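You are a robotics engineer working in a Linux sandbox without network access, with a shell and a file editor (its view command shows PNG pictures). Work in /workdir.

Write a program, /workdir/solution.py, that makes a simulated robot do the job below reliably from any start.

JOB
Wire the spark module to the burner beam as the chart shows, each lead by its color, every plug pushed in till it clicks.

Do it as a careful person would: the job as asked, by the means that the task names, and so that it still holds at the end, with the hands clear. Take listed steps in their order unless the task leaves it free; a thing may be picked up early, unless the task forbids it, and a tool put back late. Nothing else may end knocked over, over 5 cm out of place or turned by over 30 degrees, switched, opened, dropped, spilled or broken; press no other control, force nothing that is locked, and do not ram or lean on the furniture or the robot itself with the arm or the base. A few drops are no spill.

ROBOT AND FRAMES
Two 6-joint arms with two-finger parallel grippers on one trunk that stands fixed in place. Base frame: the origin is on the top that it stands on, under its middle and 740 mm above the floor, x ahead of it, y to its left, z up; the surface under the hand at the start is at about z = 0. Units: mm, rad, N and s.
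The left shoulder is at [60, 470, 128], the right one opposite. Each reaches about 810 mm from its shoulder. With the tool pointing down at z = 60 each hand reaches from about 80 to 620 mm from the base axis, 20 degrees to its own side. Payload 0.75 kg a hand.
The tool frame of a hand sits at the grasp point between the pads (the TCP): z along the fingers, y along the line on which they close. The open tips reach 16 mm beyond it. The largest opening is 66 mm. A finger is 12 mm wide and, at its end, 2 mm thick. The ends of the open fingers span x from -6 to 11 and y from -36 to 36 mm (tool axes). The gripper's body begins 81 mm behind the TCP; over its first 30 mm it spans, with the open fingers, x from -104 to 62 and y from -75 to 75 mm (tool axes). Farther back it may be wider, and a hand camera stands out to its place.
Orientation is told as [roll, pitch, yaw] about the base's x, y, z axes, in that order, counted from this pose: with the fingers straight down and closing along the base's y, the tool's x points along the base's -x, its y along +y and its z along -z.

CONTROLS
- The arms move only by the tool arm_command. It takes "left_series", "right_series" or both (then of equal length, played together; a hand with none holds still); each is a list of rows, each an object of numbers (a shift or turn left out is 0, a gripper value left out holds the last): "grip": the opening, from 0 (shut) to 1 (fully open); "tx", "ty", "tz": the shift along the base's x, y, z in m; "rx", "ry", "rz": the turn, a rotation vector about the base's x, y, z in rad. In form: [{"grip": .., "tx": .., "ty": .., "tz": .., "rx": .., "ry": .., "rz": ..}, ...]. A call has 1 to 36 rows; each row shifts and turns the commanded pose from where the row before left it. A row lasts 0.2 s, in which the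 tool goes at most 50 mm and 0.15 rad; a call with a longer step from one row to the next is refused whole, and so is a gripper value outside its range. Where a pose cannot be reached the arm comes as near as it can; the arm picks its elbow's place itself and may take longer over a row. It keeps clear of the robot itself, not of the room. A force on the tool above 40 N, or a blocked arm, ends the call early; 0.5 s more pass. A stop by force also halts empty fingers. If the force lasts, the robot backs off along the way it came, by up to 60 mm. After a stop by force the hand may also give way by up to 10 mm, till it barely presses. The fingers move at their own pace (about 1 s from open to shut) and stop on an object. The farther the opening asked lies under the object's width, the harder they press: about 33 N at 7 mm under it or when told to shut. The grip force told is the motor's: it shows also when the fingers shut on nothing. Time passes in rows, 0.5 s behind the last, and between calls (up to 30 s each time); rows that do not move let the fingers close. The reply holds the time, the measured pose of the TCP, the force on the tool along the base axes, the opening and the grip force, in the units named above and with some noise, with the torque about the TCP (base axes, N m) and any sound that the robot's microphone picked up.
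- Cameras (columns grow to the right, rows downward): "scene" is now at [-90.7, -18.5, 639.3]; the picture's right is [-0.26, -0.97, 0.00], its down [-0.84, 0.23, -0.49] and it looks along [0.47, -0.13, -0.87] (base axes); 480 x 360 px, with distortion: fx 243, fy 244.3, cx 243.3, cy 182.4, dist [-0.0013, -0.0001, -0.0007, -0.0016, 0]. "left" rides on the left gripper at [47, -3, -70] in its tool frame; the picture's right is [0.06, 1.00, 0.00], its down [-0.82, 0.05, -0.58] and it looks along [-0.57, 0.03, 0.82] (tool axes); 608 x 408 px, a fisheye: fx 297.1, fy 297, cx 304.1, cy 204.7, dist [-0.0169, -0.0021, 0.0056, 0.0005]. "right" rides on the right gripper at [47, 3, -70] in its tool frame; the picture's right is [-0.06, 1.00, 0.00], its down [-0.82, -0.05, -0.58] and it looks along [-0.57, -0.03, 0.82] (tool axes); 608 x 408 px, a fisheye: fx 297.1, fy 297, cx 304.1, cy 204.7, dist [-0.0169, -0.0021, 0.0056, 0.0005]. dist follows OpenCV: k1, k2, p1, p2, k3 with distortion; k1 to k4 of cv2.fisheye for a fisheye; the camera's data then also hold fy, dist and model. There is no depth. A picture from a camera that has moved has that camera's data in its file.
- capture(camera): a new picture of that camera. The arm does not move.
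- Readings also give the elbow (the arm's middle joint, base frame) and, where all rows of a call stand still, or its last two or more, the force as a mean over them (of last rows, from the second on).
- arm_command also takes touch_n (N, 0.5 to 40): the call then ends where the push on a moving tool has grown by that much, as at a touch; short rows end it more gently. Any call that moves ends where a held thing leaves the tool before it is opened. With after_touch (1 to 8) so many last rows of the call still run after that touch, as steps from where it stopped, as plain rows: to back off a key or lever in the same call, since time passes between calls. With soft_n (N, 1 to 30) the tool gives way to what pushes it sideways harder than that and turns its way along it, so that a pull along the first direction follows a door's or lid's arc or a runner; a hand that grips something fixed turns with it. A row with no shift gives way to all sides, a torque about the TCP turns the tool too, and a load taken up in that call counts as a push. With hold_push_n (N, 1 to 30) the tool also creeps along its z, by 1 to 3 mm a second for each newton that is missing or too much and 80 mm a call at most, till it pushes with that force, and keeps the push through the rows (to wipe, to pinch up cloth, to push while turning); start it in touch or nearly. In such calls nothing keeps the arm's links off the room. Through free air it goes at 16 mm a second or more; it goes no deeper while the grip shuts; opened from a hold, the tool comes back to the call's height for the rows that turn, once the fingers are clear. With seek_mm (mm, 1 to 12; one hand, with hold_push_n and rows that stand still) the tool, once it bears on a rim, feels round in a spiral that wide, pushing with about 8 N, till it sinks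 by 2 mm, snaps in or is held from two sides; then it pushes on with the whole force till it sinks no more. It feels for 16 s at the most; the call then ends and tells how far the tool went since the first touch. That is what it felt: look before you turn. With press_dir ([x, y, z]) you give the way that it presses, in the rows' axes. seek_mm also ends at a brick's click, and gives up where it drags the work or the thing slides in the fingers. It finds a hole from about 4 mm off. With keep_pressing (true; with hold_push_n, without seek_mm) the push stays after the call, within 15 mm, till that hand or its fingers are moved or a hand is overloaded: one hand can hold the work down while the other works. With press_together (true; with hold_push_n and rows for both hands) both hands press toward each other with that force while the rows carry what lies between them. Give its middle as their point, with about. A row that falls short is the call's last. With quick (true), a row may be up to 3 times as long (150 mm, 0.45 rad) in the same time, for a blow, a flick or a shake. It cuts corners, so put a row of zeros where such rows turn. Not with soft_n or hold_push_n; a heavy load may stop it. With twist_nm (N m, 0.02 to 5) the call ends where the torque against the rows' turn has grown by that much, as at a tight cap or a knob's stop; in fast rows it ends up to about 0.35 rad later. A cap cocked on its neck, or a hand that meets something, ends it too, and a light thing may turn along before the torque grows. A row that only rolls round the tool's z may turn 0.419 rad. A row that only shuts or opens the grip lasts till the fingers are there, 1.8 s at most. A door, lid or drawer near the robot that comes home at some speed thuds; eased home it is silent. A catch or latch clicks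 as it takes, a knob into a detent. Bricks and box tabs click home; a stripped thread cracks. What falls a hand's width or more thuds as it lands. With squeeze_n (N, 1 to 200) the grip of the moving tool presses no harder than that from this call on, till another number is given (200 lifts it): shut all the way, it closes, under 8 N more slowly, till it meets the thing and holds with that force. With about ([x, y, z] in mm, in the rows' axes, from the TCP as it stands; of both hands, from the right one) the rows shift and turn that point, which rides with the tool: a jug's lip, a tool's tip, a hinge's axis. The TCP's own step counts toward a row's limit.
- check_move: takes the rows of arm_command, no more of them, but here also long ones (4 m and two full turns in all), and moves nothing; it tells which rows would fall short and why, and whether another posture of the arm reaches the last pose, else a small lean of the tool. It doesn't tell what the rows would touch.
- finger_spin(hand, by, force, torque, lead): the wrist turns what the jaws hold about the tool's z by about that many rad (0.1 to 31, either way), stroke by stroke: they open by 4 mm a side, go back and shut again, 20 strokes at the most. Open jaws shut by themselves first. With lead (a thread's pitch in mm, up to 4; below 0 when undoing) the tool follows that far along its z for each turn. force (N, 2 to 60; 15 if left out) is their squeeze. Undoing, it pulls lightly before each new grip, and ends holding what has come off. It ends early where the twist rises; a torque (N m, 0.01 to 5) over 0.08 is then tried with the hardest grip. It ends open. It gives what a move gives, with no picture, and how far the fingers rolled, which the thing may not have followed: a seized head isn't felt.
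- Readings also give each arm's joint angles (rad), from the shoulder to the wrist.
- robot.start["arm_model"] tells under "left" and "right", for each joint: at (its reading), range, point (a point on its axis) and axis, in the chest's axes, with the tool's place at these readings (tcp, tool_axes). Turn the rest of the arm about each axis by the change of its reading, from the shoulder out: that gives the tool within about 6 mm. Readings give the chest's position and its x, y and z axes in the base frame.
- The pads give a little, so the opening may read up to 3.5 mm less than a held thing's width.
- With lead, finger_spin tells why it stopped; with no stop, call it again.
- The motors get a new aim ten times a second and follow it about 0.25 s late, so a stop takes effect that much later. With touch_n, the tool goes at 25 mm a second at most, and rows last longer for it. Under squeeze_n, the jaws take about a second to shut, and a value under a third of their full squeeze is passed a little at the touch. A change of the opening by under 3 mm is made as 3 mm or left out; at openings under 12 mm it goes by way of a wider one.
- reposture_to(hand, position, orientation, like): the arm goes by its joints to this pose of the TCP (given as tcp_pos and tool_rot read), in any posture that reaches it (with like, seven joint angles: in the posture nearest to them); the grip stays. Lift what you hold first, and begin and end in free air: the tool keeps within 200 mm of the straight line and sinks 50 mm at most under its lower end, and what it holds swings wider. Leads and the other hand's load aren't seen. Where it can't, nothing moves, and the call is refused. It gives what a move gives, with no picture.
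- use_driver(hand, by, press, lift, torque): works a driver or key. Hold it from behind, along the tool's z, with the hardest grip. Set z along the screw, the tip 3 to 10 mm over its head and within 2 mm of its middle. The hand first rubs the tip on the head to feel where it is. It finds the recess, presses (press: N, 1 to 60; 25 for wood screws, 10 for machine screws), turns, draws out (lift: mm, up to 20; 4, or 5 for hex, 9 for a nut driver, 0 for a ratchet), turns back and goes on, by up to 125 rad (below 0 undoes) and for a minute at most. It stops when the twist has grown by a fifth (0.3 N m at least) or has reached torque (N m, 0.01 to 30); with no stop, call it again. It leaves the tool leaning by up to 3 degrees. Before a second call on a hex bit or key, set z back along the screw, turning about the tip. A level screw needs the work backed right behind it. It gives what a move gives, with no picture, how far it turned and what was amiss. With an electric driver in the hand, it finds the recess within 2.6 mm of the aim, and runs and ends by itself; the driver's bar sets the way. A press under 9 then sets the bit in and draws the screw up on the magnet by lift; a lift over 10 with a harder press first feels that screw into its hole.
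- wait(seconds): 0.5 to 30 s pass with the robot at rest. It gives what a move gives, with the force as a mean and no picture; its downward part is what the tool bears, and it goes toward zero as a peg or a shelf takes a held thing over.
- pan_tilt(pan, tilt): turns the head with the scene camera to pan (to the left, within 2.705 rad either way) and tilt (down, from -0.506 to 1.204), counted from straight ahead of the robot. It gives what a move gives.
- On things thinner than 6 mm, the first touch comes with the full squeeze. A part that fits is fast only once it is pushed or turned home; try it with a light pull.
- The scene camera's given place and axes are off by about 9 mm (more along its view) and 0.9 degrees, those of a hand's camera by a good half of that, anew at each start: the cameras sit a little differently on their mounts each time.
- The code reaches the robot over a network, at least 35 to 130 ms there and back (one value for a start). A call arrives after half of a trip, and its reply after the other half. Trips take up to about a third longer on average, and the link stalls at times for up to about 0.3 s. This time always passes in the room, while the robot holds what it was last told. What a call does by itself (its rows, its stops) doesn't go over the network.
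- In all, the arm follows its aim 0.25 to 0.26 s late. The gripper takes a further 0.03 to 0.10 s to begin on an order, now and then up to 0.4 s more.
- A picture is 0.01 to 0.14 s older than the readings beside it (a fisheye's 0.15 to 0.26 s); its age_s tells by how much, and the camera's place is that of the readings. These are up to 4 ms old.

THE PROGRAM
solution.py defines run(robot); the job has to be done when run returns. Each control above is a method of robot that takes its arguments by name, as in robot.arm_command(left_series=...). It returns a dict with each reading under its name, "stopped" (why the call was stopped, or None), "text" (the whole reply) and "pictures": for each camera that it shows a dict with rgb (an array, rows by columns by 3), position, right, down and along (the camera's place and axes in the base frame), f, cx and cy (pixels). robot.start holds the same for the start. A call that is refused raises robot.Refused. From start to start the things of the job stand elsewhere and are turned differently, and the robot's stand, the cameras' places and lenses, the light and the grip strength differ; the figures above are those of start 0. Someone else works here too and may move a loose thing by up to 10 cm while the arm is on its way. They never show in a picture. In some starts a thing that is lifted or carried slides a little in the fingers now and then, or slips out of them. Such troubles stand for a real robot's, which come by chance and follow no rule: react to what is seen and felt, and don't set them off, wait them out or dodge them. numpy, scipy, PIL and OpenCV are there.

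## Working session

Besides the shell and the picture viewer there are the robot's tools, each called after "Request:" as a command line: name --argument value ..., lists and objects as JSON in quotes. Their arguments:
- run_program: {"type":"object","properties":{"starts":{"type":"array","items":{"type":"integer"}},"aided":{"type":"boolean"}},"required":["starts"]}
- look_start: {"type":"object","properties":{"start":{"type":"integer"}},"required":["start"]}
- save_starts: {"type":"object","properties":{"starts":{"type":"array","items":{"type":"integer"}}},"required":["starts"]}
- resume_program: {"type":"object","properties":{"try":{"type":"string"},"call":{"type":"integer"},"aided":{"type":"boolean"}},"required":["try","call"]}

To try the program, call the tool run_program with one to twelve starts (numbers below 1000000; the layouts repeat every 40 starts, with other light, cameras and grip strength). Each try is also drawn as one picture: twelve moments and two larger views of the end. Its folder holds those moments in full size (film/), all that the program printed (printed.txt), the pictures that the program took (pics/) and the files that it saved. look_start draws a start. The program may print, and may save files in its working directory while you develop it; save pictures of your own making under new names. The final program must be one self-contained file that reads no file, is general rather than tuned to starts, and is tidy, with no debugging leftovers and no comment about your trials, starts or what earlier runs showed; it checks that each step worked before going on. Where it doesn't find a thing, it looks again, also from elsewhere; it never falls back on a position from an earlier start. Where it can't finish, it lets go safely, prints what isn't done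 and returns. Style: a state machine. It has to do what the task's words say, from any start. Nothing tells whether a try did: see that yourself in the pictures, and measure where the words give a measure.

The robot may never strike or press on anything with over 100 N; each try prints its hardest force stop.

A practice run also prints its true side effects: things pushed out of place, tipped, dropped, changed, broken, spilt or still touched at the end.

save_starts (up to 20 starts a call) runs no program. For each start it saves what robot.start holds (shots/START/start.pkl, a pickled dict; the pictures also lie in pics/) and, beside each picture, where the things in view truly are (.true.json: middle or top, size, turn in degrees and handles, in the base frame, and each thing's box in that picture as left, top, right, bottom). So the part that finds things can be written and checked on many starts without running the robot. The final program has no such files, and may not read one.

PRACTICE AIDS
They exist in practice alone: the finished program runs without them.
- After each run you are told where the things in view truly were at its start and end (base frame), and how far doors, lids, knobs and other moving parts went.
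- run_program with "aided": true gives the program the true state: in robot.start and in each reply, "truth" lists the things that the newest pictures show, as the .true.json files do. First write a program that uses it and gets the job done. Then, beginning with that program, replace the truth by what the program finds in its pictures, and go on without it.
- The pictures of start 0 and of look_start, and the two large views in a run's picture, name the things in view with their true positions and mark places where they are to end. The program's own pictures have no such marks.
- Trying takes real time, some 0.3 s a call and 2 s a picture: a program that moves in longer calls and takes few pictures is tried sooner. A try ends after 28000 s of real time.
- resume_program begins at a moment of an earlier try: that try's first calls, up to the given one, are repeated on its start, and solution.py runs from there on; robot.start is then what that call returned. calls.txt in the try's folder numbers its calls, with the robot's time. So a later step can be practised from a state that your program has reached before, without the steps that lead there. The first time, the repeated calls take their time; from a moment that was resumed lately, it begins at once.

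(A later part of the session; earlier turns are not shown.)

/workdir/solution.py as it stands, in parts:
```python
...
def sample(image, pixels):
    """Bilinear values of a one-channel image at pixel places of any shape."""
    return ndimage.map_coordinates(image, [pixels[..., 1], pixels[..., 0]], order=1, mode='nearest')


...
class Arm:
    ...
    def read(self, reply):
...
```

View /workdir/v/a.png

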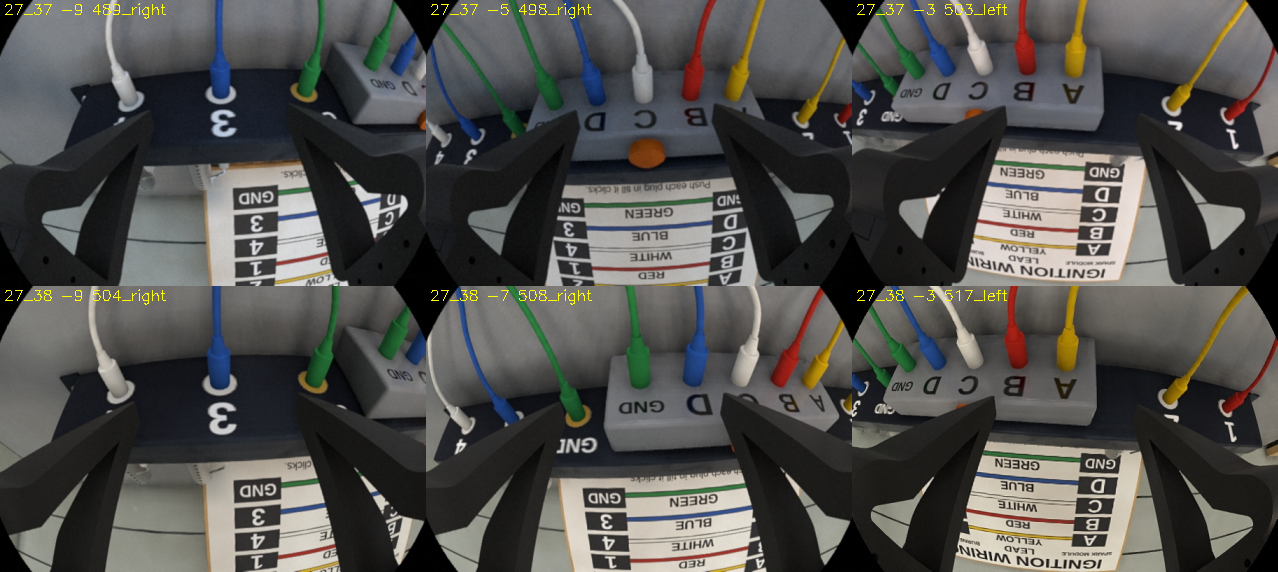

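Request:
run_program --starts '[33,34,38,501,707,204,1013,1301]' --aided true

```text
start 33: the program ran to its end; ended at 752 s after 431 calls; force stops 0; side effects: none; picture: runs/028_start33/film.png
truly, at the start (base frame, mm): red lead middle [310.0, 54.0, 4.0]; red plug middle [428.0, 85.0, 7.0], turned -95.0 degrees; red plug middle [422.0, 6.0, 7.0], turned -95.0 degrees; yellow lead middle [336.0, -366.0, 3.0]; yellow plug middle [456.0, -334.0, 7.0], turned -94.0 degrees; yellow plug middle [450.0, -414.0, 7.0], turned -94.0 degrees; blue lead middle [226.0, -36.0, 3.0]; blue plug middle [335.0, 21.0, 7.0], turned -82.0 degrees; blue plug middle [347.0, -59.0, 7.0], turned -82.0 degrees; white lead middle [326.0, -253.0, 3.0]; white plug middle [432.0, -190.0, 7.0], turned -78.0 degrees; white plug middle [449.0, -268.0, 7.0], turned -78.0 degrees; green lead middle [328.0, 201.0, 3.0]; green plug middle [410.0, 294.0, 7.0], turned -60.0 degrees; green plug middle [450.0, 225.0, 7.0], turned -60.0 degrees
truly, at the end (base frame, mm): red lead middle [388.0, 95.0, 15.0]; red plug middle [509.0, 195.0, 32.0], turned -90.0 degrees; red plug middle [477.0, -16.0, 32.0], turned -90.0 degrees; yellow lead middle [379.0, 76.0, 16.0]; yellow plug middle [509.0, 115.0, 32.0], turned -90.0 degrees; yellow plug middle [477.0, 18.0, 32.0], turned -90.0 degrees; blue lead middle [382.0, -172.0, 14.0]; blue plug middle [477.0, -84.0, 32.0], turned -90.0 degrees; white lead middle [395.0, -183.0, 19.0]; white plug middle [477.0, -50.0, 32.0], turned -90.0 degrees; white plug middle [509.0, -305.0, 32.0], turned -90.0 degrees; green lead middle [380.0, -162.0, 18.0]; green plug middle [477.0, -118.0, 32.0], turned -90.0 degrees
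All leads are plugged in as the chart shows.
calls 431 pics 140 sim 751.8 real 1153 blue:3 red:2 PUSH:10 white:3 SHIFT:3 yellow:3 green:4 UNCOVER:1

start 34: the program ran to its end; ended at 782 s after 451 calls; force stops 0; side effects: none; picture: runs/028_start34/film.png
truly, at the start (base frame, mm): red lead middle [320.0, 20.0, 3.0]; red plug middle [436.0, -21.0, 7.0], turned -129.0 degrees; red plug middle [387.0, -83.0, 7.0], turned -128.0 degrees; yellow lead middle [235.0, -281.0, 3.0]; yellow plug middle [356.0, -304.0, 7.0], turned -119.0 degrees; yellow plug middle [317.0, -373.0, 7.0], turned -119.0 degrees; blue lead middle [242.0, 122.0, 4.0]; blue plug middle [366.0, 108.0, 7.0], turned -114.0 degrees; blue plug middle [331.0, 38.0, 7.0], turned -115.0 degrees; white lead middle [351.0, -159.0, 3.0]; white plug middle [474.0, -155.0, 7.0], turned -107.0 degrees; white plug middle [451.0, -231.0, 7.0], turned -107.0 degrees; green lead middle [251.0, 234.0, 3.0]; green plug middle [359.0, 294.0, 7.0], turned -80.0 degrees; green plug middle [373.0, 215.0, 7.0], turned -80.0 degrees
truly, at the end (base frame, mm): red lead middle [388.0, 97.0, 16.0]; red plug middle [509.0, 195.0, 32.0], turned -90.0 degrees; red plug middle [476.0, -16.0, 32.0], turned -90.0 degrees; yellow lead middle [380.0, 80.0, 17.0]; yellow plug middle [509.0, 115.0, 32.0], turned -90.0 degrees; yellow plug middle [477.0, 18.0, 32.0], turned -90.0 degrees; blue lead middle [381.0, -167.0, 15.0]; blue plug middle [477.0, -84.0, 32.0], turned -90.0 degrees; blue plug middle [509.0, -235.0, 32.0], turned -90.0 degrees; white lead middle [398.0, -181.0, 14.0]; white plug middle [477.0, -50.0, 32.0], turned -89.0 degrees; white plug middle [509.0, -305.0, 32.0],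 turned -90.0 degrees; green lead middle [380.0, -164.0, 17.0]; green plug middle [476.0, -118.0, 32.0], turned -90.0 degrees; green plug middle [509.0, -170.0, 32.0], turned -90.0 degrees
All leads are plugged in as the chart shows.
calls 451 pics 146 sim 781.9 real 1205 red:4 white:2 PUSH:10 blue:4 SHIFT:3 LAY_DOWN:1 UNCOVER:1 yellow:3 green:3

start 38: the program ran to its end; ended at 728 s after 402 calls; force stops 0; side effects: none; picture: runs/028_start38/film.png
truly, at the start (base frame, mm): red lead middle [278.0, 3.0, 3.0]; red plug middle [401.0, 13.0, 7.0], turned -104.0 degrees; red plug middle [381.0, -65.0, 7.0], turned -104.0 degrees; yellow lead middle [344.0, -402.0, 3.0]; yellow plug middle [419.0, -305.0, 7.0], turned -57.0 degrees; yellow plug middle [463.0, -371.0, 7.0], turned -57.0 degrees; blue lead middle [355.0, 166.0, 3.0]; blue plug middle [472.0, 127.0, 7.0], turned -127.0 degrees; blue plug middle [424.0, 64.0, 7.0], turned -127.0 degrees; white lead middle [240.0, -208.0, 3.0]; white plug middle [326.0, -120.0, 7.0], turned -63.0 degrees; white plug middle [362.0, -191.0, 7.0], turned -63.0 degrees; green lead middle [334.0, 305.0, 3.0]; green plug middle [456.0, 319.0, 7.0], turned -102.0 degrees; green plug middle [439.0, 241.0, 7.0], turned -102.0 degrees
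truly, at the end (base frame, mm): red lead middle [388.0, 96.0, 16.0]; red plug middle [509.0, 195.0, 32.0], turned -90.0 degrees; red plug middle [477.0, -16.0, 32.0], turned -90.0 degrees; yellow lead middle [379.0, 80.0, 17.0]; yellow plug middle [509.0, 115.0, 32.0], turned -90.0 degrees; yellow plug middle [477.0, 18.0, 32.0], turned -90.0 degrees; blue lead middle [382.0, -170.0, 15.0]; blue plug middle [477.0, -84.0, 32.0], turned -90.0 degrees; blue plug middle [509.0, -235.0, 32.0], turned -90.0 degrees; white lead middle [396.0, -183.0, 16.0]; white plug middle [477.0, -50.0, 32.0], turned -90.0 degrees; white plug middle [509.0, -305.0, 32.0], turned -90.0 degrees; green lead middle [380.0, -163.0, 17.0]; green plug middle [477.0, -118.0, 32.0], turned -90.0 degrees; green plug middle [509.0, -170.0, 32.0], turned -90.0 degrees
All leads are plugged in as the chart shows.
calls 402 pics 130 sim 728.3 real 1131 red:2 PUSH:10 white:2 blue:3 SHIFT:3 yellow:3 green:3

start 501: the program ran to its end; ended at 823 s after 453 calls; force stops 0; side effects: none; picture: runs/028_start501/film.png
truly, at the start (base frame, mm): red lead middle [311.0, -163.0, 3.0]; red plug middle [420.0, -112.0, 7.0], turned -86.0 degrees; red plug middle [435.0, -191.0, 7.0], turned -86.0 degrees; yellow lead middle [279.0, -273.0, 4.0]; yellow plug middle [402.0, -281.0, 7.0], turned -110.0 degrees; yellow plug middle [371.0, -353.0, 7.0], turned -115.0 degrees; blue lead middle [220.0, 97.0, 3.0]; blue plug middle [344.0, 101.0, 7.0], turned -107.0 degrees; blue plug middle [320.0, 24.0, 7.0], turned -107.0 degrees; white lead middle [258.0, -199.0, 5.0]; white plug middle [379.0, -156.0, 6.0], turned -83.0 degrees; white plug middle [370.0, -225.0, 7.0], turned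 -81.0 degrees; green lead middle [367.0, 293.0, 3.0]; green plug middle [488.0, 316.0, 7.0], turned -98.0 degrees; green plug middle [477.0, 236.0, 7.0], turned -98.0 degrees
truly, at the end (base frame, mm): red lead middle [387.0, 97.0, 18.0]; red plug middle [509.0, 195.0, 32.0], turned -90.0 degrees; red plug middle [477.0, -16.0, 32.0], turned -90.0 degrees; yellow lead middle [380.0, 80.0, 15.0]; yellow plug middle [509.0, 115.0, 32.0], turned -90.0 degrees; yellow plug middle [477.0, 18.0, 32.0], turned -90.0 degrees; blue lead middle [382.0, -169.0, 13.0]; blue plug middle [477.0, -84.0, 32.0], turned -90.0 degrees; blue plug middle [509.0, -235.0, 32.0], turned -90.0 degrees; white lead middle [396.0, -180.0, 18.0]; white plug middle [477.0, -50.0, 32.0], turned -90.0 degrees; white plug middle [509.0, -305.0, 32.0], turned -90.0 degrees; green lead middle [380.0, -162.0, 17.0]; green plug middle [477.0, -118.0, 32.0], turned -90.0 degrees; green plug middle [509.0, -170.0, 32.0], turned -90.0 degrees
All leads are plugged in as the chart shows.
calls 453 pics 148 sim 822.9 real 1276 white:5 red:4 blue:2 PUSH:10 yellow:3 SHIFT:4 LAY_DOWN:1 green:3

start 707: the program ran to its end; ended at 836 s after 447 calls; force stops 0; side effects: none; picture: runs/028_start707/film.png
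truly, at the start (base frame, mm): red lead middle [312.0, -6.0, 4.0]; red plug middle [433.0, -32.0, 6.0], turned -121.0 degrees; red plug middle [391.0, -100.0, 6.0], turned -121.0 degrees; yellow lead middle [346.0, -323.0, 3.0]; yellow plug middle [470.0, -329.0, 7.0], turned -112.0 degrees; yellow plug middle [440.0, -403.0, 7.0], turned -112.0 degrees; blue lead middle [277.0, 53.0, 3.0]; blue plug middle [391.0, 103.0, 7.0], turned -86.0 degrees; blue plug middle [396.0, 24.0, 7.0], turned -88.0 degrees; white lead middle [353.0, -138.0, 3.0]; white plug middle [473.0, -167.0, 7.0], turned -122.0 degrees; white plug middle [431.0, -234.0, 7.0], turned -122.0 degrees; green lead middle [323.0, 247.0, 3.0]; green plug middle [444.0, 273.0, 7.0], turned -97.0 degrees; green plug middle [434.0, 193.0, 7.0], turned -97.0 degrees
truly, at the end (base frame, mm): red lead middle [388.0, 96.0, 18.0]; red plug middle [477.0, -16.0, 32.0], turned 90.0 degrees; red plug middle [509.0, 195.0, 32.0], turned 90.0 degrees; yellow lead middle [379.0, 81.0, 17.0]; yellow plug middle [509.0, 115.0, 32.0], turned -90.0 degrees; yellow plug middle [477.0, 18.0, 32.0], turned -90.0 degrees; blue lead middle [382.0, -169.0, 15.0]; blue plug middle [477.0, -84.0, 32.0], turned -90.0 degrees; blue plug middle [509.0, -235.0, 32.0], turned -90.0 degrees; white lead middle [396.0, -183.0, 15.0]; white plug middle [477.0, -50.0, 32.0], turned -90.0 degrees; white plug middle [509.0, -305.0, 32.0], turned -90.0 degrees; green lead middle [380.0, -163.0, 17.0]; green plug middle [477.0, -118.0, 32.0], turned -90.0 degrees; green plug middle [509.0, -170.0, 32.0], turned -90.0 degrees
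All leads are plugged in as the chart shows.
calls 447 pics 143 sim 836.2 real 1226 red:4 white:2 PUSH:10 blue:3 SHIFT:4 yellow:3 green:4 LAY_DOWN:1

start 204: the program ran to its end; ended at 809 s after 453 calls; force stops 0; side effects: none; picture: runs/028_start204/film.png
truly, at the start (base frame, mm): red lead middle [286.0, -51.0, 3.0]; red plug middle [396.0, 8.0, 7.0], turned -81.0 degrees; red plug middle [407.0, -71.0, 7.0], turned -82.0 degrees; yellow lead middle [235.0, -261.0, 4.0]; yellow plug middle [358.0, -273.0, 7.0], turned -115.0 degrees; yellow plug middle [325.0, -347.0, 6.0], turned -115.0 degrees; blue lead middle [201.0, 0.0, 4.0]; blue plug middle [328.0, 32.0, 7.0], turned -94.0 degrees; blue plug middle [305.0, -58.0, 7.0], turned -94.0 degrees; white lead middle [251.0, -241.0, 4.0]; white plug middle [326.0, -142.0, 7.0], turned -55.0 degrees; white plug middle [368.0, -208.0, 6.0], turned -55.0 degrees; green lead middle [253.0, 160.0, 3.0]; green plug middle [325.0, 261.0, 7.0], turned -54.0 degrees; green plug middle [372.0, 195.0, 7.0], turned -54.0 degrees
truly, at the end (base frame, mm): red lead middle [388.0, 96.0, 15.0]; red plug middle [509.0, 195.0, 32.0], turned -90.0 degrees; red plug middle [477.0, -16.0, 32.0], turned -90.0 degrees; yellow lead middle [379.0, 80.0, 17.0]; yellow plug middle [509.0, 115.0, 32.0], turned -90.0 degrees; yellow plug middle [477.0, 18.0, 32.0], turned -90.0 degrees; blue lead middle [382.0, -172.0, 13.0]; blue plug middle [477.0, -84.0, 32.0], turned -90.0 degrees; blue plug middle [509.0, -235.0, 32.0], turned -90.0 degrees; white lead middle [396.0, -182.0, 18.0]; white plug middle [477.0, -50.0, 32.0], turned -90.0 degrees; white plug middle [509.0, -305.0, 32.0], turned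 -90.0 degrees; green lead middle [381.0, -164.0, 17.0]; green plug middle [477.0, -118.0, 32.0], turned -90.0 degrees; green plug middle [509.0, -170.0, 32.0], turned -90.0 degrees
All leads are plugged in as the chart shows.
calls 453 pics 149 sim 809.3 real 1309 red:4 white:4 blue:2 PUSH:11 SHIFT:4 yellow:3 green:3

start 1013: the program ran to its end; ended at 853 s after 460 calls; force stops 0; side effects: none; picture: runs/028_start1013/film.png
truly, at the start (base frame, mm): red lead middle [311.0, 64.0, 3.0]; red plug middle [439.0, 90.0, 7.0], turned -112.0 degrees; red plug middle [408.0, 16.0, 7.0], turned -112.0 degrees; yellow lead middle [185.0, -192.0, 3.0]; yellow plug middle [304.0, -161.0, 7.0], turned -94.0 degrees; yellow plug middle [298.0, -241.0, 7.0], turned -95.0 degrees; blue lead middle [212.0, 141.0, 4.0]; blue plug middle [318.0, 204.0, 7.0], turned -79.0 degrees; blue plug middle [335.0, 124.0, 7.0], turned -79.0 degrees; white lead middle [315.0, -131.0, 3.0]; white plug middle [432.0, -91.0, 7.0], turned -90.0 degrees; white plug middle [432.0, -171.0, 7.0], turned -90.0 degrees; green lead middle [295.0, 161.0, 3.0]; green plug middle [365.0, 262.0, 7.0], turned -52.0 degrees; green plug middle [413.0, 198.0, 7.0], turned -52.0 degrees
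truly, at the end (base frame, mm): red lead middle [390.0, 183.0, 15.0]; red plug middle [509.0, 295.0, 32.0], turned -90.0 degrees; red plug middle [477.0, 84.0, 32.0], turned -90.0 degrees; yellow lead middle [380.0, 180.0, 16.0]; yellow plug middle [509.0, 215.0, 32.0], turned -90.0 degrees; yellow plug middle [477.0, 118.0, 32.0], turned -90.0 degrees; blue lead middle [382.0, -68.0, 15.0]; blue plug middle [477.0, 16.0, 32.0], turned -90.0 degrees; blue plug middle [509.0, -135.0, 32.0], turned -90.0 degrees; white lead middle [395.0, -83.0, 20.0]; white plug middle [477.0, 50.0, 32.0], turned -90.0 degrees; white plug middle [509.0, -205.0, 32.0], turned -90.0 degrees; green lead middle [378.0, -53.0, 16.0]; green plug middle [477.0, -18.0, 32.0], turned -90.0 degrees; green plug middle [509.0, -70.0, 32.0], turned -90.0 degrees
All leads are plugged in as the chart shows.
calls 460 pics 145 sim 853.3 real 1324 red:2 PUSH:10 white:4 blue:3 SHIFT:4 green:4 UNCOVER:1 yellow:4 LAY_DOWN:1

start 1301: the program ran to its end; ended at 913 s after 491 calls; force stops 0; side effects: none; picture: runs/028_start1301/film.png
truly, at the start (base frame, mm): red lead middle [311.0, -163.0, 3.0]; red plug middle [420.0, -112.0, 7.0], turned -86.0 degrees; red plug middle [435.0, -191.0, 7.0], turned -86.0 degrees; yellow lead middle [279.0, -273.0, 4.0]; yellow plug middle [402.0, -281.0, 7.0], turned -110.0 degrees; yellow plug middle [371.0, -353.0, 7.0], turned -115.0 degrees; blue lead middle [220.0, 97.0, 3.0]; blue plug middle [344.0, 101.0, 7.0], turned -107.0 degrees; blue plug middle [320.0, 24.0, 7.0], turned -107.0 degrees; white lead middle [258.0, -199.0, 5.0]; white plug middle [379.0, -156.0, 6.0], turned -83.0 degrees; white plug middle [370.0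, -225.0, 7.0], turned -81.0 degrees; green lead middle [367.0, 293.0, 3.0]; green plug middle [488.0, 316.0, 7.0], turned -98.0 degrees; green plug middle [477.0, 236.0, 7.0], turned -98.0 degrees
truly, at the end (base frame, mm): red lead middle [388.0, 97.0, 18.0]; red plug middle [509.0, 195.0, 32.0], turned -90.0 degrees; red plug middle [477.0, -16.0, 32.0], turned -90.0 degrees; yellow lead middle [380.0, 82.0, 15.0]; yellow plug middle [509.0, 115.0, 32.0], turned -90.0 degrees; yellow plug middle [477.0, 18.0, 32.0], turned -90.0 degrees; blue lead middle [382.0, -169.0, 13.0]; blue plug middle [477.0, -84.0, 32.0], turned -90.0 degrees; blue plug middle [509.0, -235.0, 32.0], turned -90.0 degrees; white lead middle [396.0, -180.0, 18.0]; white plug middle [477.0, -50.0, 32.0], turned -90.0 degrees; white plug middle [509.0, -305.0, 32.0], turned -90.0 degrees; green lead middle [380.0, -164.0, 17.0]; green plug middle [477.0, -118.0, 32.0], turned -90.0 degrees; green plug middle [509.0, -170.0, 32.0], turned -90.0 degrees
All leads are plugged in as the chart shows.
calls 491 pics 159 sim 912.9 real 1440 white:5 red:4 blue:2 PUSH:11 yellow:3 SHIFT:4 LAY_DOWN:1 green:4 UNCOVER:1
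```

```bash
cd /workdir/dev; cat build.sh; ./build.sh final; cd ..; wc solution.py; grep -n "open(\|pickle\|truth\|imwrite\|savez" solution.py; awk 'length>120' solution.py | wc -l; python -c "import ast;ast.parse(open('solution.py').read())"; ls
```

```text
#!/bin/bash
# build.sh [extra dev files]: the library goes to dev/lib.py, the program to solution.py
cd /workdir; cat src/p?_*.py > dev/lib.py
if [ $# -gt 0 ]; then if [ "$1" = final ]; then cp dev/lib.py solution.py; else cat dev/lib.py "$@" > solution.py; fi; fi
 1930 11579 97010 solution.py
0
dev
pics
runs
shots
solution.py
src
start0
v
```

```bash
cd /workdir; sed -n 1,420p solution.py
```

```text
"""Wires the spark module to the burner beam as the chart shows.

The hand cameras find the sockets by their printed labels, which also tells where each hand truly is.
Each plug is picked up, lined up with its socket by sight and pushed till it clicks; a plug that the
arm on its socket's side cannot reach is first laid in the middle of the table by the other arm.
"""
from collections import Counter, namedtuple
from enum import Enum
from functools import cached_property, lru_cache

import cv2
import numpy as np
from numpy.linalg import inv
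from numpy.polynomial.polynomial import polyval
from scipy import ndimage
from scipy.linalg import block_diag
from scipy.optimize import linear_sum_assignment
from scipy.spatial.transform import Rotation

AHEAD, LEFT, UP = np.eye(3)
FINGERS_DOWN = np.diag([-1.0, 1.0, -1.0])
SIDES = {'left': 1, 'right': -1}
FULL_OPENING = 66.0
EASY_STRETCH, FULL_STRETCH = 0.96, 0.985
OUT_OF_REACH = 1000 * AHEAD

# The work frame lies on the table under socket C: x into the sockets, y to the left, z up (mm).
SOCKET_HEIGHT = 32.0
MODULE_DEPTH, MODULE_HALF_WIDTH, MODULE_HEIGHT = 32.0, 88.0, 64.0
BEAM_HALF_WIDTH, BEAM_HEIGHT = 300.0, 72.0
RING_RADIUS, HOLE_RADIUS = 11.8, 2.2
BUTTON = np.array([14.0, 0.0, 73.0])
MODULE_SOCKETS = {'A': 68.0, 'B': 34.0, 'C': 0.0, 'D': -34.0, 'GND': -68.0}
BEAM_SOCKETS = {'1': 245.0, '2': 165.0, 'GND': -120.0, '3': -185.0, '4': -255.0}

# Width and pen strokes of each printed character, for a height of 100.
GLYPHS = {
    'A': (98, '8,104 45,0 52,0 90,104|24,66 74,66'),
    'B': (89, '10,0 10,100|9,7 56,6 74,20 71,36 56,48 9,49|57,47 76,61 81,79 58,95 9,93'),
    'C': (95, '84,21 72,12 51,3 24,15 12,35 12,66 25,85 51,97 72,88 85,77'),
    'D': (89, '10,0 10,100|10,8 42,6 67,17 79,37 78,63 67,83 42,94 10,91'),
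    'G': (98, '85,21 72,11 51,3 24,15 12,35 12,66 25,85 55,96 89,80 89,56 60,56'),
    'N': (86, '9,104 9,0 14,0 72,100 77,100 77,-4'),
    '1': (68, '8,21 36,7 35,92|0,94 68,93'),
    '2': (70, '11,22 21,12 43,8 59,23 53,44 21,71 7,90 70,92'),
    '3': (72, '10,21 22,9 48,9 60,24 52,42 31,48 54,54 62,74 48,92 22,91 9,76'),
    '4': (78, '56,104 57,0 52,0 5,70 78,71'),
}

# A plug's frame lies in the middle of its barrel, x toward the pin.
BARREL_RADIUS, BARREL_HALF, BOOT_END, PIN_LENGTH = 6.5, 12.75, -24.0, 13.5
PIN_TIP = np.array([BARREL_HALF + PIN_LENGTH, 0, 0])
CABLE_RADIUS, PIN_RADIUS = 2.0, 2.0
HUES = {'red': 2, 'yellow': 44, 'green': 135, 'blue': 220}
COLOURS = (*HUES, 'white')
LEAD_REACH = 340.0

# A loose lead lies in a U; its middle is so many steps of 5 mm along the cable.
U_LENGTH, U_WIDTH, MIDDLE_STEP = 195.0, 80.0, 37

# The chart leans back behind the beam; it has a row for each lead, with a dark box at either end.
CHART_MIDDLE, CHART_LEAN = np.array([253.0, 0.0, 127.0]), 0.52
CHART_ROW_PITCH, CHART_BOX = 40.4, (33.7, 16.6)


# ---------------------------------------------------------------- geometry

def unit(v):
    return v / (np.linalg.norm(v, axis=-1, keepdims=True) + 1e-12)


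def turn(vector):
    return cv2.Rodrigues(np.asarray(vector, float))[0]


def turn_vector(matrix):
    return Rotation.from_matrix(matrix).as_rotvec()


def wrap(angle):
    return (angle + np.pi) % (2 * np.pi) - np.pi


def heading(yaw, rise=0.0):
    return np.array([np.cos(yaw) * np.cos(rise), np.sin(yaw) * np.cos(rise), np.sin(rise)])


def frame(position=(0, 0, 0), axes=np.eye(3)):
    pose = np.eye(4)
    pose[:3, :3], pose[:3, 3] = axes, position
    return pose


def carry(pose, points):
    return np.asarray(points, float) @ pose[:3, :3].T + pose[:3, 3]


def shifted(pose, shift):
    return frame(pose[:3, 3] + shift, pose[:3, :3])


def distance(one, other):
    return np.linalg.norm(one[:3, 3] - other[:3, 3])


def difference(start, end):
    """The shift and the rotation vector that lead from one pose to another."""
    return end[:3, 3] - start[:3, 3], turn_vector(end[:3, :3] @ start[:3, :3].T)


def hand_axes(yaw=0.0, pitch=0.0, roll=0.0):
    """Tool axes with the fingers leaning by pitch toward the heading yaw, rolled about that heading."""
    return turn([0, 0, yaw]) @ turn([roll, 0, 0]) @ turn([0, -pitch, 0]) @ FINGERS_DOWN


def estimate(mean, cover, residuals, guess=None, rounds=4):
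    """Robust iterated Kalman update; residuals(x) gives errors in standard deviations."""
    state = (mean if guess is None else guess).copy()
    steps = np.sqrt(np.diag(cover)) * 1e-3 + 1e-8
    information = inv(cover)
    for count in range(rounds):
        errors = residuals(state)
        slopes = np.array([(residuals(state + step) - errors) / size
                           for step, size in zip(np.diag(steps), steps)]).T
        weights = np.ones(len(errors))
        for _ in range(4 if count else 1):
            weighted = slopes.T * weights
            spread = inv(information + weighted @ slopes)
            change = spread @ (information @ (mean - state) - weighted @ errors)
            weights = 1 / (1 + ((errors + slopes @ change) / 2.5) ** 2)
        state += change
    return state, (spread + spread.T) / 2


class Chain:
    """Kinematics of one arm's six moving joints, in the base frame."""

    def __init__(self, start, side):
        model = start['arm_model'][side]
        chest = frame(start['chest position'], np.array(start['chest axes']).T)
        limits = np.array(model['range'])
        self.moving = limits[:, 1] > limits[:, 0]
        self.limits = limits[self.moving]
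        self.rest = np.array(model['at'])[self.moving]
        self.points = carry(chest, model['point'])[self.moving]
        self.axes = unit(np.array(model['axis']) @ chest[:3, :3].T)[self.moving]
        axes = Rotation.from_matrix(np.array(model['tool_axes']).T).as_matrix()
        self.tool = chest @ frame(model['tcp'], axes)
        self.length = np.linalg.norm(np.diff(self.points[[1, 2, 4]], axis=0), axis=1).sum()

    def links(self, angles):
        poses = [np.eye(4)]
        for axis, point, angle in zip(self.axes, self.points, angles - self.rest):
            axes = turn(axis * angle)
            poses.append(poses[-1] @ frame(point - axes @ point, axes))
        return np.array(poses[1:])

    def pose(self, angles):
        return self.links(angles)[-1] @ self.tool

    def stretch(self, pose):
        """The way from the shoulder to the wrist in that pose, in lengths of the arm."""
        return (carry(pose @ inv(self.tool), self.points[4]) - self.points[1]) / self.length

    def within_reach(self, pose):
        """The pose, drawn toward the shoulder if the arm is too short for it."""
        stretch = self.stretch(pose)
        return shifted(pose, -max(np.linalg.norm(stretch) - FULL_STRETCH - 0.005, 0) * self.length * unit(stretch))

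    def jacobian(self, angles):
        links = self.links(angles)
        pose = links[-1] @ self.tool
        axes = np.einsum('nij,nj->ni', links[:, :3, :3], self.axes)
        points = np.einsum('nij,nj->ni', links[:, :3, :3], self.points) + links[:, :3, 3]
        return pose, np.vstack([np.cross(axes, pose[:3, 3] - points).T, axes.T])

    def solve(self, goal, angles):
        """Joint angles for a pose, found from the given ones, and the miss that remains."""
        scale = np.array([1, 1, 1, 200, 200, 200])
        for _ in range(25):
            pose, jacobian = self.jacobian(angles)
            error = np.concatenate(difference(pose, goal)) * scale
            if np.abs(error).max() < 0.005:
                break
            jacobian *= scale[:, None]
            step = np.linalg.solve(jacobian.T @ jacobian + 4 * np.eye(6), jacobian.T @ error)
            angles = np.clip(angles + step / max(1, np.abs(step).max() / 0.4), *self.limits.T)
        return angles, np.abs(error).max()


# ---------------------------------------------------------------- pictures

def sample(image, pixels):
    """Bilinear values of a one-channel image at pixel places of any shape."""
    return ndimage.map_coordinates(image, [pixels[..., 1], pixels[..., 0]], order=1, mode='nearest')


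def hits(mask, pixels):
    return sample(mask.view(np.uint8), np.round(pixels)) > 0


def peak_offset(before, middle, after):
    return np.clip(0.5 * (before - after) / np.minimum(before - 2 * middle + after, -1e-9), -1, 1)


def find_edges(field, pixels, normals, reach):
    """Where the field falls most steeply along each normal, and by how much it falls there."""
    along = np.arange(-reach - 1.5, reach + 1.51, 0.5)
    values = sample(field, pixels[:, None] + along[:, None] * normals[:, None])
    falls = values[:, :-4] - values[:, 4:]
    best = 1 + falls[:, 1:-1].argmax(1)
    rows = np.arange(len(falls))
    offset = along[best + 2] + 0.5 * peak_offset(*(falls[rows, best + k] for k in (-1, 0, 1)))
    return pixels + offset[:, None] * normals, falls[rows, best]


class View:
    """A picture, its lens, and the camera's pose in the frame that is being worked in."""

    def __init__(self, picture):
        self.rgb = np.asarray(picture['rgb'], np.float32)
        self.grey = self.rgb.mean(2)
        self.focal = np.array([picture['f'], picture.get('fy', picture['f'])])
        self.centre = np.array([picture['cx'], picture['cy']])
        self.fisheye = picture.get('model') == 'fisheye'
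        self.bend = np.r_[1, picture['dist']] if self.fisheye else None
        axes = np.array([picture[name] for name in ('right', 'down', 'along')]).T
        self.pose = frame(picture['position'], Rotation.from_matrix(axes).as_matrix())
        self.open = np.ones(self.grey.shape, np.float32)
        self.mount, self.opening, self.marks, self.seated = np.eye(4), FULL_OPENING, {}, []

    @property
    def eye(self):
        return self.pose[:3, 3]

    @cached_property
    def colours(self):
        return Colours(self)

    def project(self, points, pose=None):
        pose = self.pose if pose is None else pose
        local = (np.asarray(points, float) - pose[:3, 3]) @ pose[:3, :3]
        if not self.fisheye:
            return local[..., :2] / np.maximum(local[..., 2:], 1e-6) * self.focal + self.centre
        angle = np.arctan2(np.linalg.norm(local[..., :2], axis=-1), local[..., 2])
        radius = angle * polyval(angle ** 2, self.bend)
        return unit(local[..., :2]) * radius[..., None] * self.focal + self.centre

    def rays(self, pixels):
        flat = (np.asarray(pixels, float) - self.centre) / self.focal
        radius = np.linalg.norm(flat, axis=-1, keepdims=True)
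        angle = np.arctan(radius)
        if self.fisheye:
            angle = radius
            for _ in range(4):
                angle = radius / polyval(angle ** 2, self.bend)
        return np.concatenate([unit(flat) * np.sin(angle), np.cos(angle)], -1) @ self.pose[:3, :3].T

    def on_level(self, pixels, height):
        rays = self.rays(pixels)
        return self.eye + rays * (height - self.eye[2]) / np.minimum(rays[..., 2:], -1e-3)

    def grain(self, point):
        """The size of a pixel at that point, in mm."""
        return np.linalg.norm(point - self.eye, axis=-1) / self.focal[0]

    def sees(self, pixels):
        size = np.array(self.grey.shape[::-1])
        inside = ((pixels > 1) & (pixels < size - 2)).all(-1)
        return inside & (sample(self.open, pixels) > 0.99)

    def upright(self, middle, half_width, half_height, step, lean=0.0):
        """Pixel places of a patch that stands facing the robot, as the robot would see it."""
        across, down = (np.arange(-round(half / step), round(half / step) + 1) * step
                        for half in (half_width, half_height))
        return self.project(middle - across[None, :, None] * LEFT - down[:, None, None] * heading(0, np.pi / 2 - lean))


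# ---------------------------------------------------------------- sockets and their labels

Socket = namedtuple('Socket', 'part label place')
Mark = namedtuple('Mark', 'socket place drawing size sign')
Drawing = namedtuple('Drawing', 'text outer inner', defaults=('', 0.0, 0.0))


@lru_cache(None)
def lettering(text):
    """The text as a picture, ink 1 on 0, 100 pixels high."""
    parts = []
    for character in text:
        width, strokes = GLYPHS[character]
        canvas = np.zeros((100, width + 1), np.uint8)
        lines = [np.array([point.split(',') for point in stroke.split()], np.int32)
                 for stroke in strokes.split('|')]
        cv2.polylines(canvas, lines, False, 1, 18)
        parts += [canvas, np.zeros((100, 13), np.uint8)]
    return np.hstack(parts[:-1]).astype(np.float32)


def render(drawing, half_size, step, blur):
    """A text of height outer, or a ring from radius inner to outer, as a camera would show it."""
    across, down = (np.arange(-3 * round(half / step), 3 * round(half / step) + 1) * step / 3
                    for half in half_size)
    grid = np.stack(np.meshgrid(across, down), -1)
    if drawing.text:
        ink = np.pad(lettering(drawing.text), 1)
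        image = sample(ink, grid * 100 / drawing.outer + (np.array(ink.shape[::-1]) - 1) / 2)
    else:
        radius = np.linalg.norm(grid, axis=-1)
        image = ((radius >= drawing.inner) & (radius <= drawing.outer)).astype(np.float32)
    return ndimage.gaussian_filter(image, 3 * np.asarray(blur)[::-1] / step)[::3, ::3]


def correlate(image, known, template):
    """Normalised correlation over the known pixels; nil where too little of the template is known."""
    def slide(big, small):
        return cv2.matchTemplate(big.astype(np.float32), small.astype(np.float32), cv2.TM_CCORR)

    image, ones = (image - image.mean()) * known, np.ones_like(template)
    count = np.maximum(slide(known, ones), 1)
    image_sum, template_sum = slide(image, ones), slide(known, template)
    image_power = slide(image ** 2, ones) - image_sum ** 2 / count
    template_power = slide(known, template ** 2) - template_sum ** 2 / count
    score = slide(image, template) - image_sum * template_sum / count
    score /= np.sqrt(np.maximum(image_power, 9 * count) * np.maximum(template_power, 1e-3))
    return score * (template_power > 0.5 * template.var() * template.size)


def match(view, mark, reach):
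    """The score and the pixel place of a mark, looked for within reach mm of where it should be."""
    grain = view.grain(mark.place)
    slant = np.abs(unit(mark.place - view.eye))
    if slant[0] < 0.4 or not view.sees(view.project(mark.place + reach * STAR)).any():
        return 0.0, None
    step = 0.7 * grain
    blur = 0.8 * grain / np.sqrt(1 - slant[1:] ** 2)
    template = render(mark.drawing, mark.size, step, blur)
    margin = int(reach / step) + 2
    pixels = view.upright(mark.place, *((np.array(template.shape[::-1]) // 2 + margin) * step), step)
    scores = correlate(mark.sign * sample(view.grey, pixels), view.sees(pixels), template)
    row, column = np.unravel_index(scores.argmax(), scores.shape)
    if not (0 < row < 2 * margin and 0 < column < 2 * margin):
        return 0.0, None
    around = scores[row - 1:row + 2, column - 1:column + 2]
    if around.min() <= 0:
        return 0.0, None
    shift = (column - margin + peak_offset(*around[1])) * LEFT + (row - margin + peak_offset(*around[:, 1])) * UP
    return around[1, 1], view.project(mark.place - step * shift)


def socket_marks(socket):
    """What the cameras know a socket by: its label, on the beam also its ring, and last its hole."""
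    place = np.array(socket.place)
    on_module = socket.part == 'module'
    height = (15.7 if on_module else 22.4) * (0.555 if len(socket.label) > 1 else 1)
    width = lettering(socket.label).shape[1] * height / 100
    text = Drawing(socket.label, height), (width / 2 + 2.5, height / 2 + 2.5)
    hole = Drawing(outer=HOLE_RADIUS), (4.5, 4.5), -1
    if on_module:
        return [Mark(socket, place + [0, 0.15, 21.0], *text, -1), Mark(socket, place, *hole)]
    return [Mark(socket, place + [0, 0.3, 27.5 if len(socket.label) > 1 else 28.2], *text, 1),
            Mark(socket, place + [0, 0, 0.5], Drawing(outer=RING_RADIUS, inner=HOLE_RADIUS), (14.5, 14.5), 1),
            Mark(socket, place + [0, 0, 0.5], *hole)]


STAR = np.array([0 * UP, LEFT, -LEFT, UP, -UP])
SOCKETS = ([Socket('module', label, (0.0, y, SOCKET_HEIGHT)) for label, y in MODULE_SOCKETS.items()]
           + [Socket('beam', label, (MODULE_DEPTH, y, SOCKET_HEIGHT)) for label, y in BEAM_SOCKETS.items()])
MARKS = [mark for socket in SOCKETS for mark in socket_marks(socket)]
HOLES = {socket: socket_marks(socket)[-1] for socket in SOCKETS}


def find_button(view):
    """Where the scene camera sees the module's orange button, or None."""
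    red, green, blue = np.moveaxis(view.rgb, 2, 0)
    orange = (red > 1.55 * green) & (red < 3.2 * green) & (green > 1.5 * blue) & (red > 110)
    stats, middles = cv2.connectedComponentsWithStats(orange.astype(np.uint8))[2:]
    best = (0.0, None)
    for area, middle in zip(stats[1:, cv2.CC_STAT_AREA], middles[1:]):
        place = view.on_level(middle, BUTTON[2])
        area = area * view.grain(place) ** 2
        if 120 < area < 900 and area > best[0] and 250 < place[0] < 750 and abs(place[1]) < 350:
            best = (area, place)
    return best[1]


# ---------------------------------------------------------------- where hand and camera truly are

def finger_edges(width):
    """Points on the fingers' outline and the outline's direction there, in the tool frame."""
    corners = np.array([[14.5, 12.2, -15], [7.3, 1.6, 16.3], [7.3, 0, 16.3], [-2.7, 0, 16.4], [-10.6, 0, -30]])
    shares = np.linspace(0.1, 0.93, 10), [0.5], np.linspace(0.15, 0.85, 8), np.linspace(0.05, 0.8, 10)
    points, directions = [], []
    for sign in (-1, 1):
        own = (corners + LEFT * width / 2) * [1, sign, 1]
        for start, end, parts in zip(own, own[1:], shares):
            points += [start + part * (end - start) for part in parts]
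            directions += [-sign * unit(end - start)] * len(parts)
    return np.array(points), np.array(directions)


def outward(view, points, directions, pose=None):
    """Pixel places of outline points, and the normals to the left of the outline's direction."""
    pixels = view.project(points, pose)
    along = unit(view.project(points + 0.1 * directions, pose) - pixels)
    return pixels, along[:, ::-1] * [1, -1]


def fit_mount(side, views, widths):
    """The camera's pose on the hand, from the fingers' edges, and the share of edges that fit."""
    sign = SIDES[side]
    axes = np.array([[0.06 * sign, -0.8167, -0.574], [0.9982, 0.049 * sign, 0.0343 * sign], [0, -0.575, 0.818]])
    nominal = frame([47, -3 * sign, -70], Rotation.from_matrix(axes).as_matrix())

    def mount(state):
        return frame(nominal[:3, 3] + state[:3], turn(state[3:]) @ nominal[:3, :3])

    outlines = [finger_edges(width) for width in widths]
    darkness = [-cv2.GaussianBlur(view.grey, (0, 0), 0.7) for view in views]
    shifts = np.mgrid[-18:18.1:1.5, -10:10.1:1, -21:21.1:3].reshape(3, -1).T
```

```bash
cd /workdir; cp solution.py dev/solution_029.py; md5sum solution.py; python -c "
import random
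r=random.SystemRandom()
lay=r.sample(range(40),24)
print([40*r.randrange(100,20000)+l for l in lay][:12], lay[:12])
print([40*r.randrange(100,20000)+l for l in lay][12:], lay[12:])
"; ls runs | tail -5
```

```text
a88104f87e7e8fe5b5bc796f837fe24a  solution.py
[24320, 650573, 611286, 780030, 769604, 589931, 586515, 786185, 302823, 439361, 167916, 185047] [0, 13, 6, 30, 4, 11, 35, 25, 23, 1, 36, 7]
[698227, 174831, 211854, 289273, 338336, 189144, 717668, 357580, 74432, 477730, 36168, 490603] [27, 31, 14, 33, 16, 24, 28, 20, 32, 10, 8, 3]
028_start33
028_start34
028_start38
028_start501
028_start707
```

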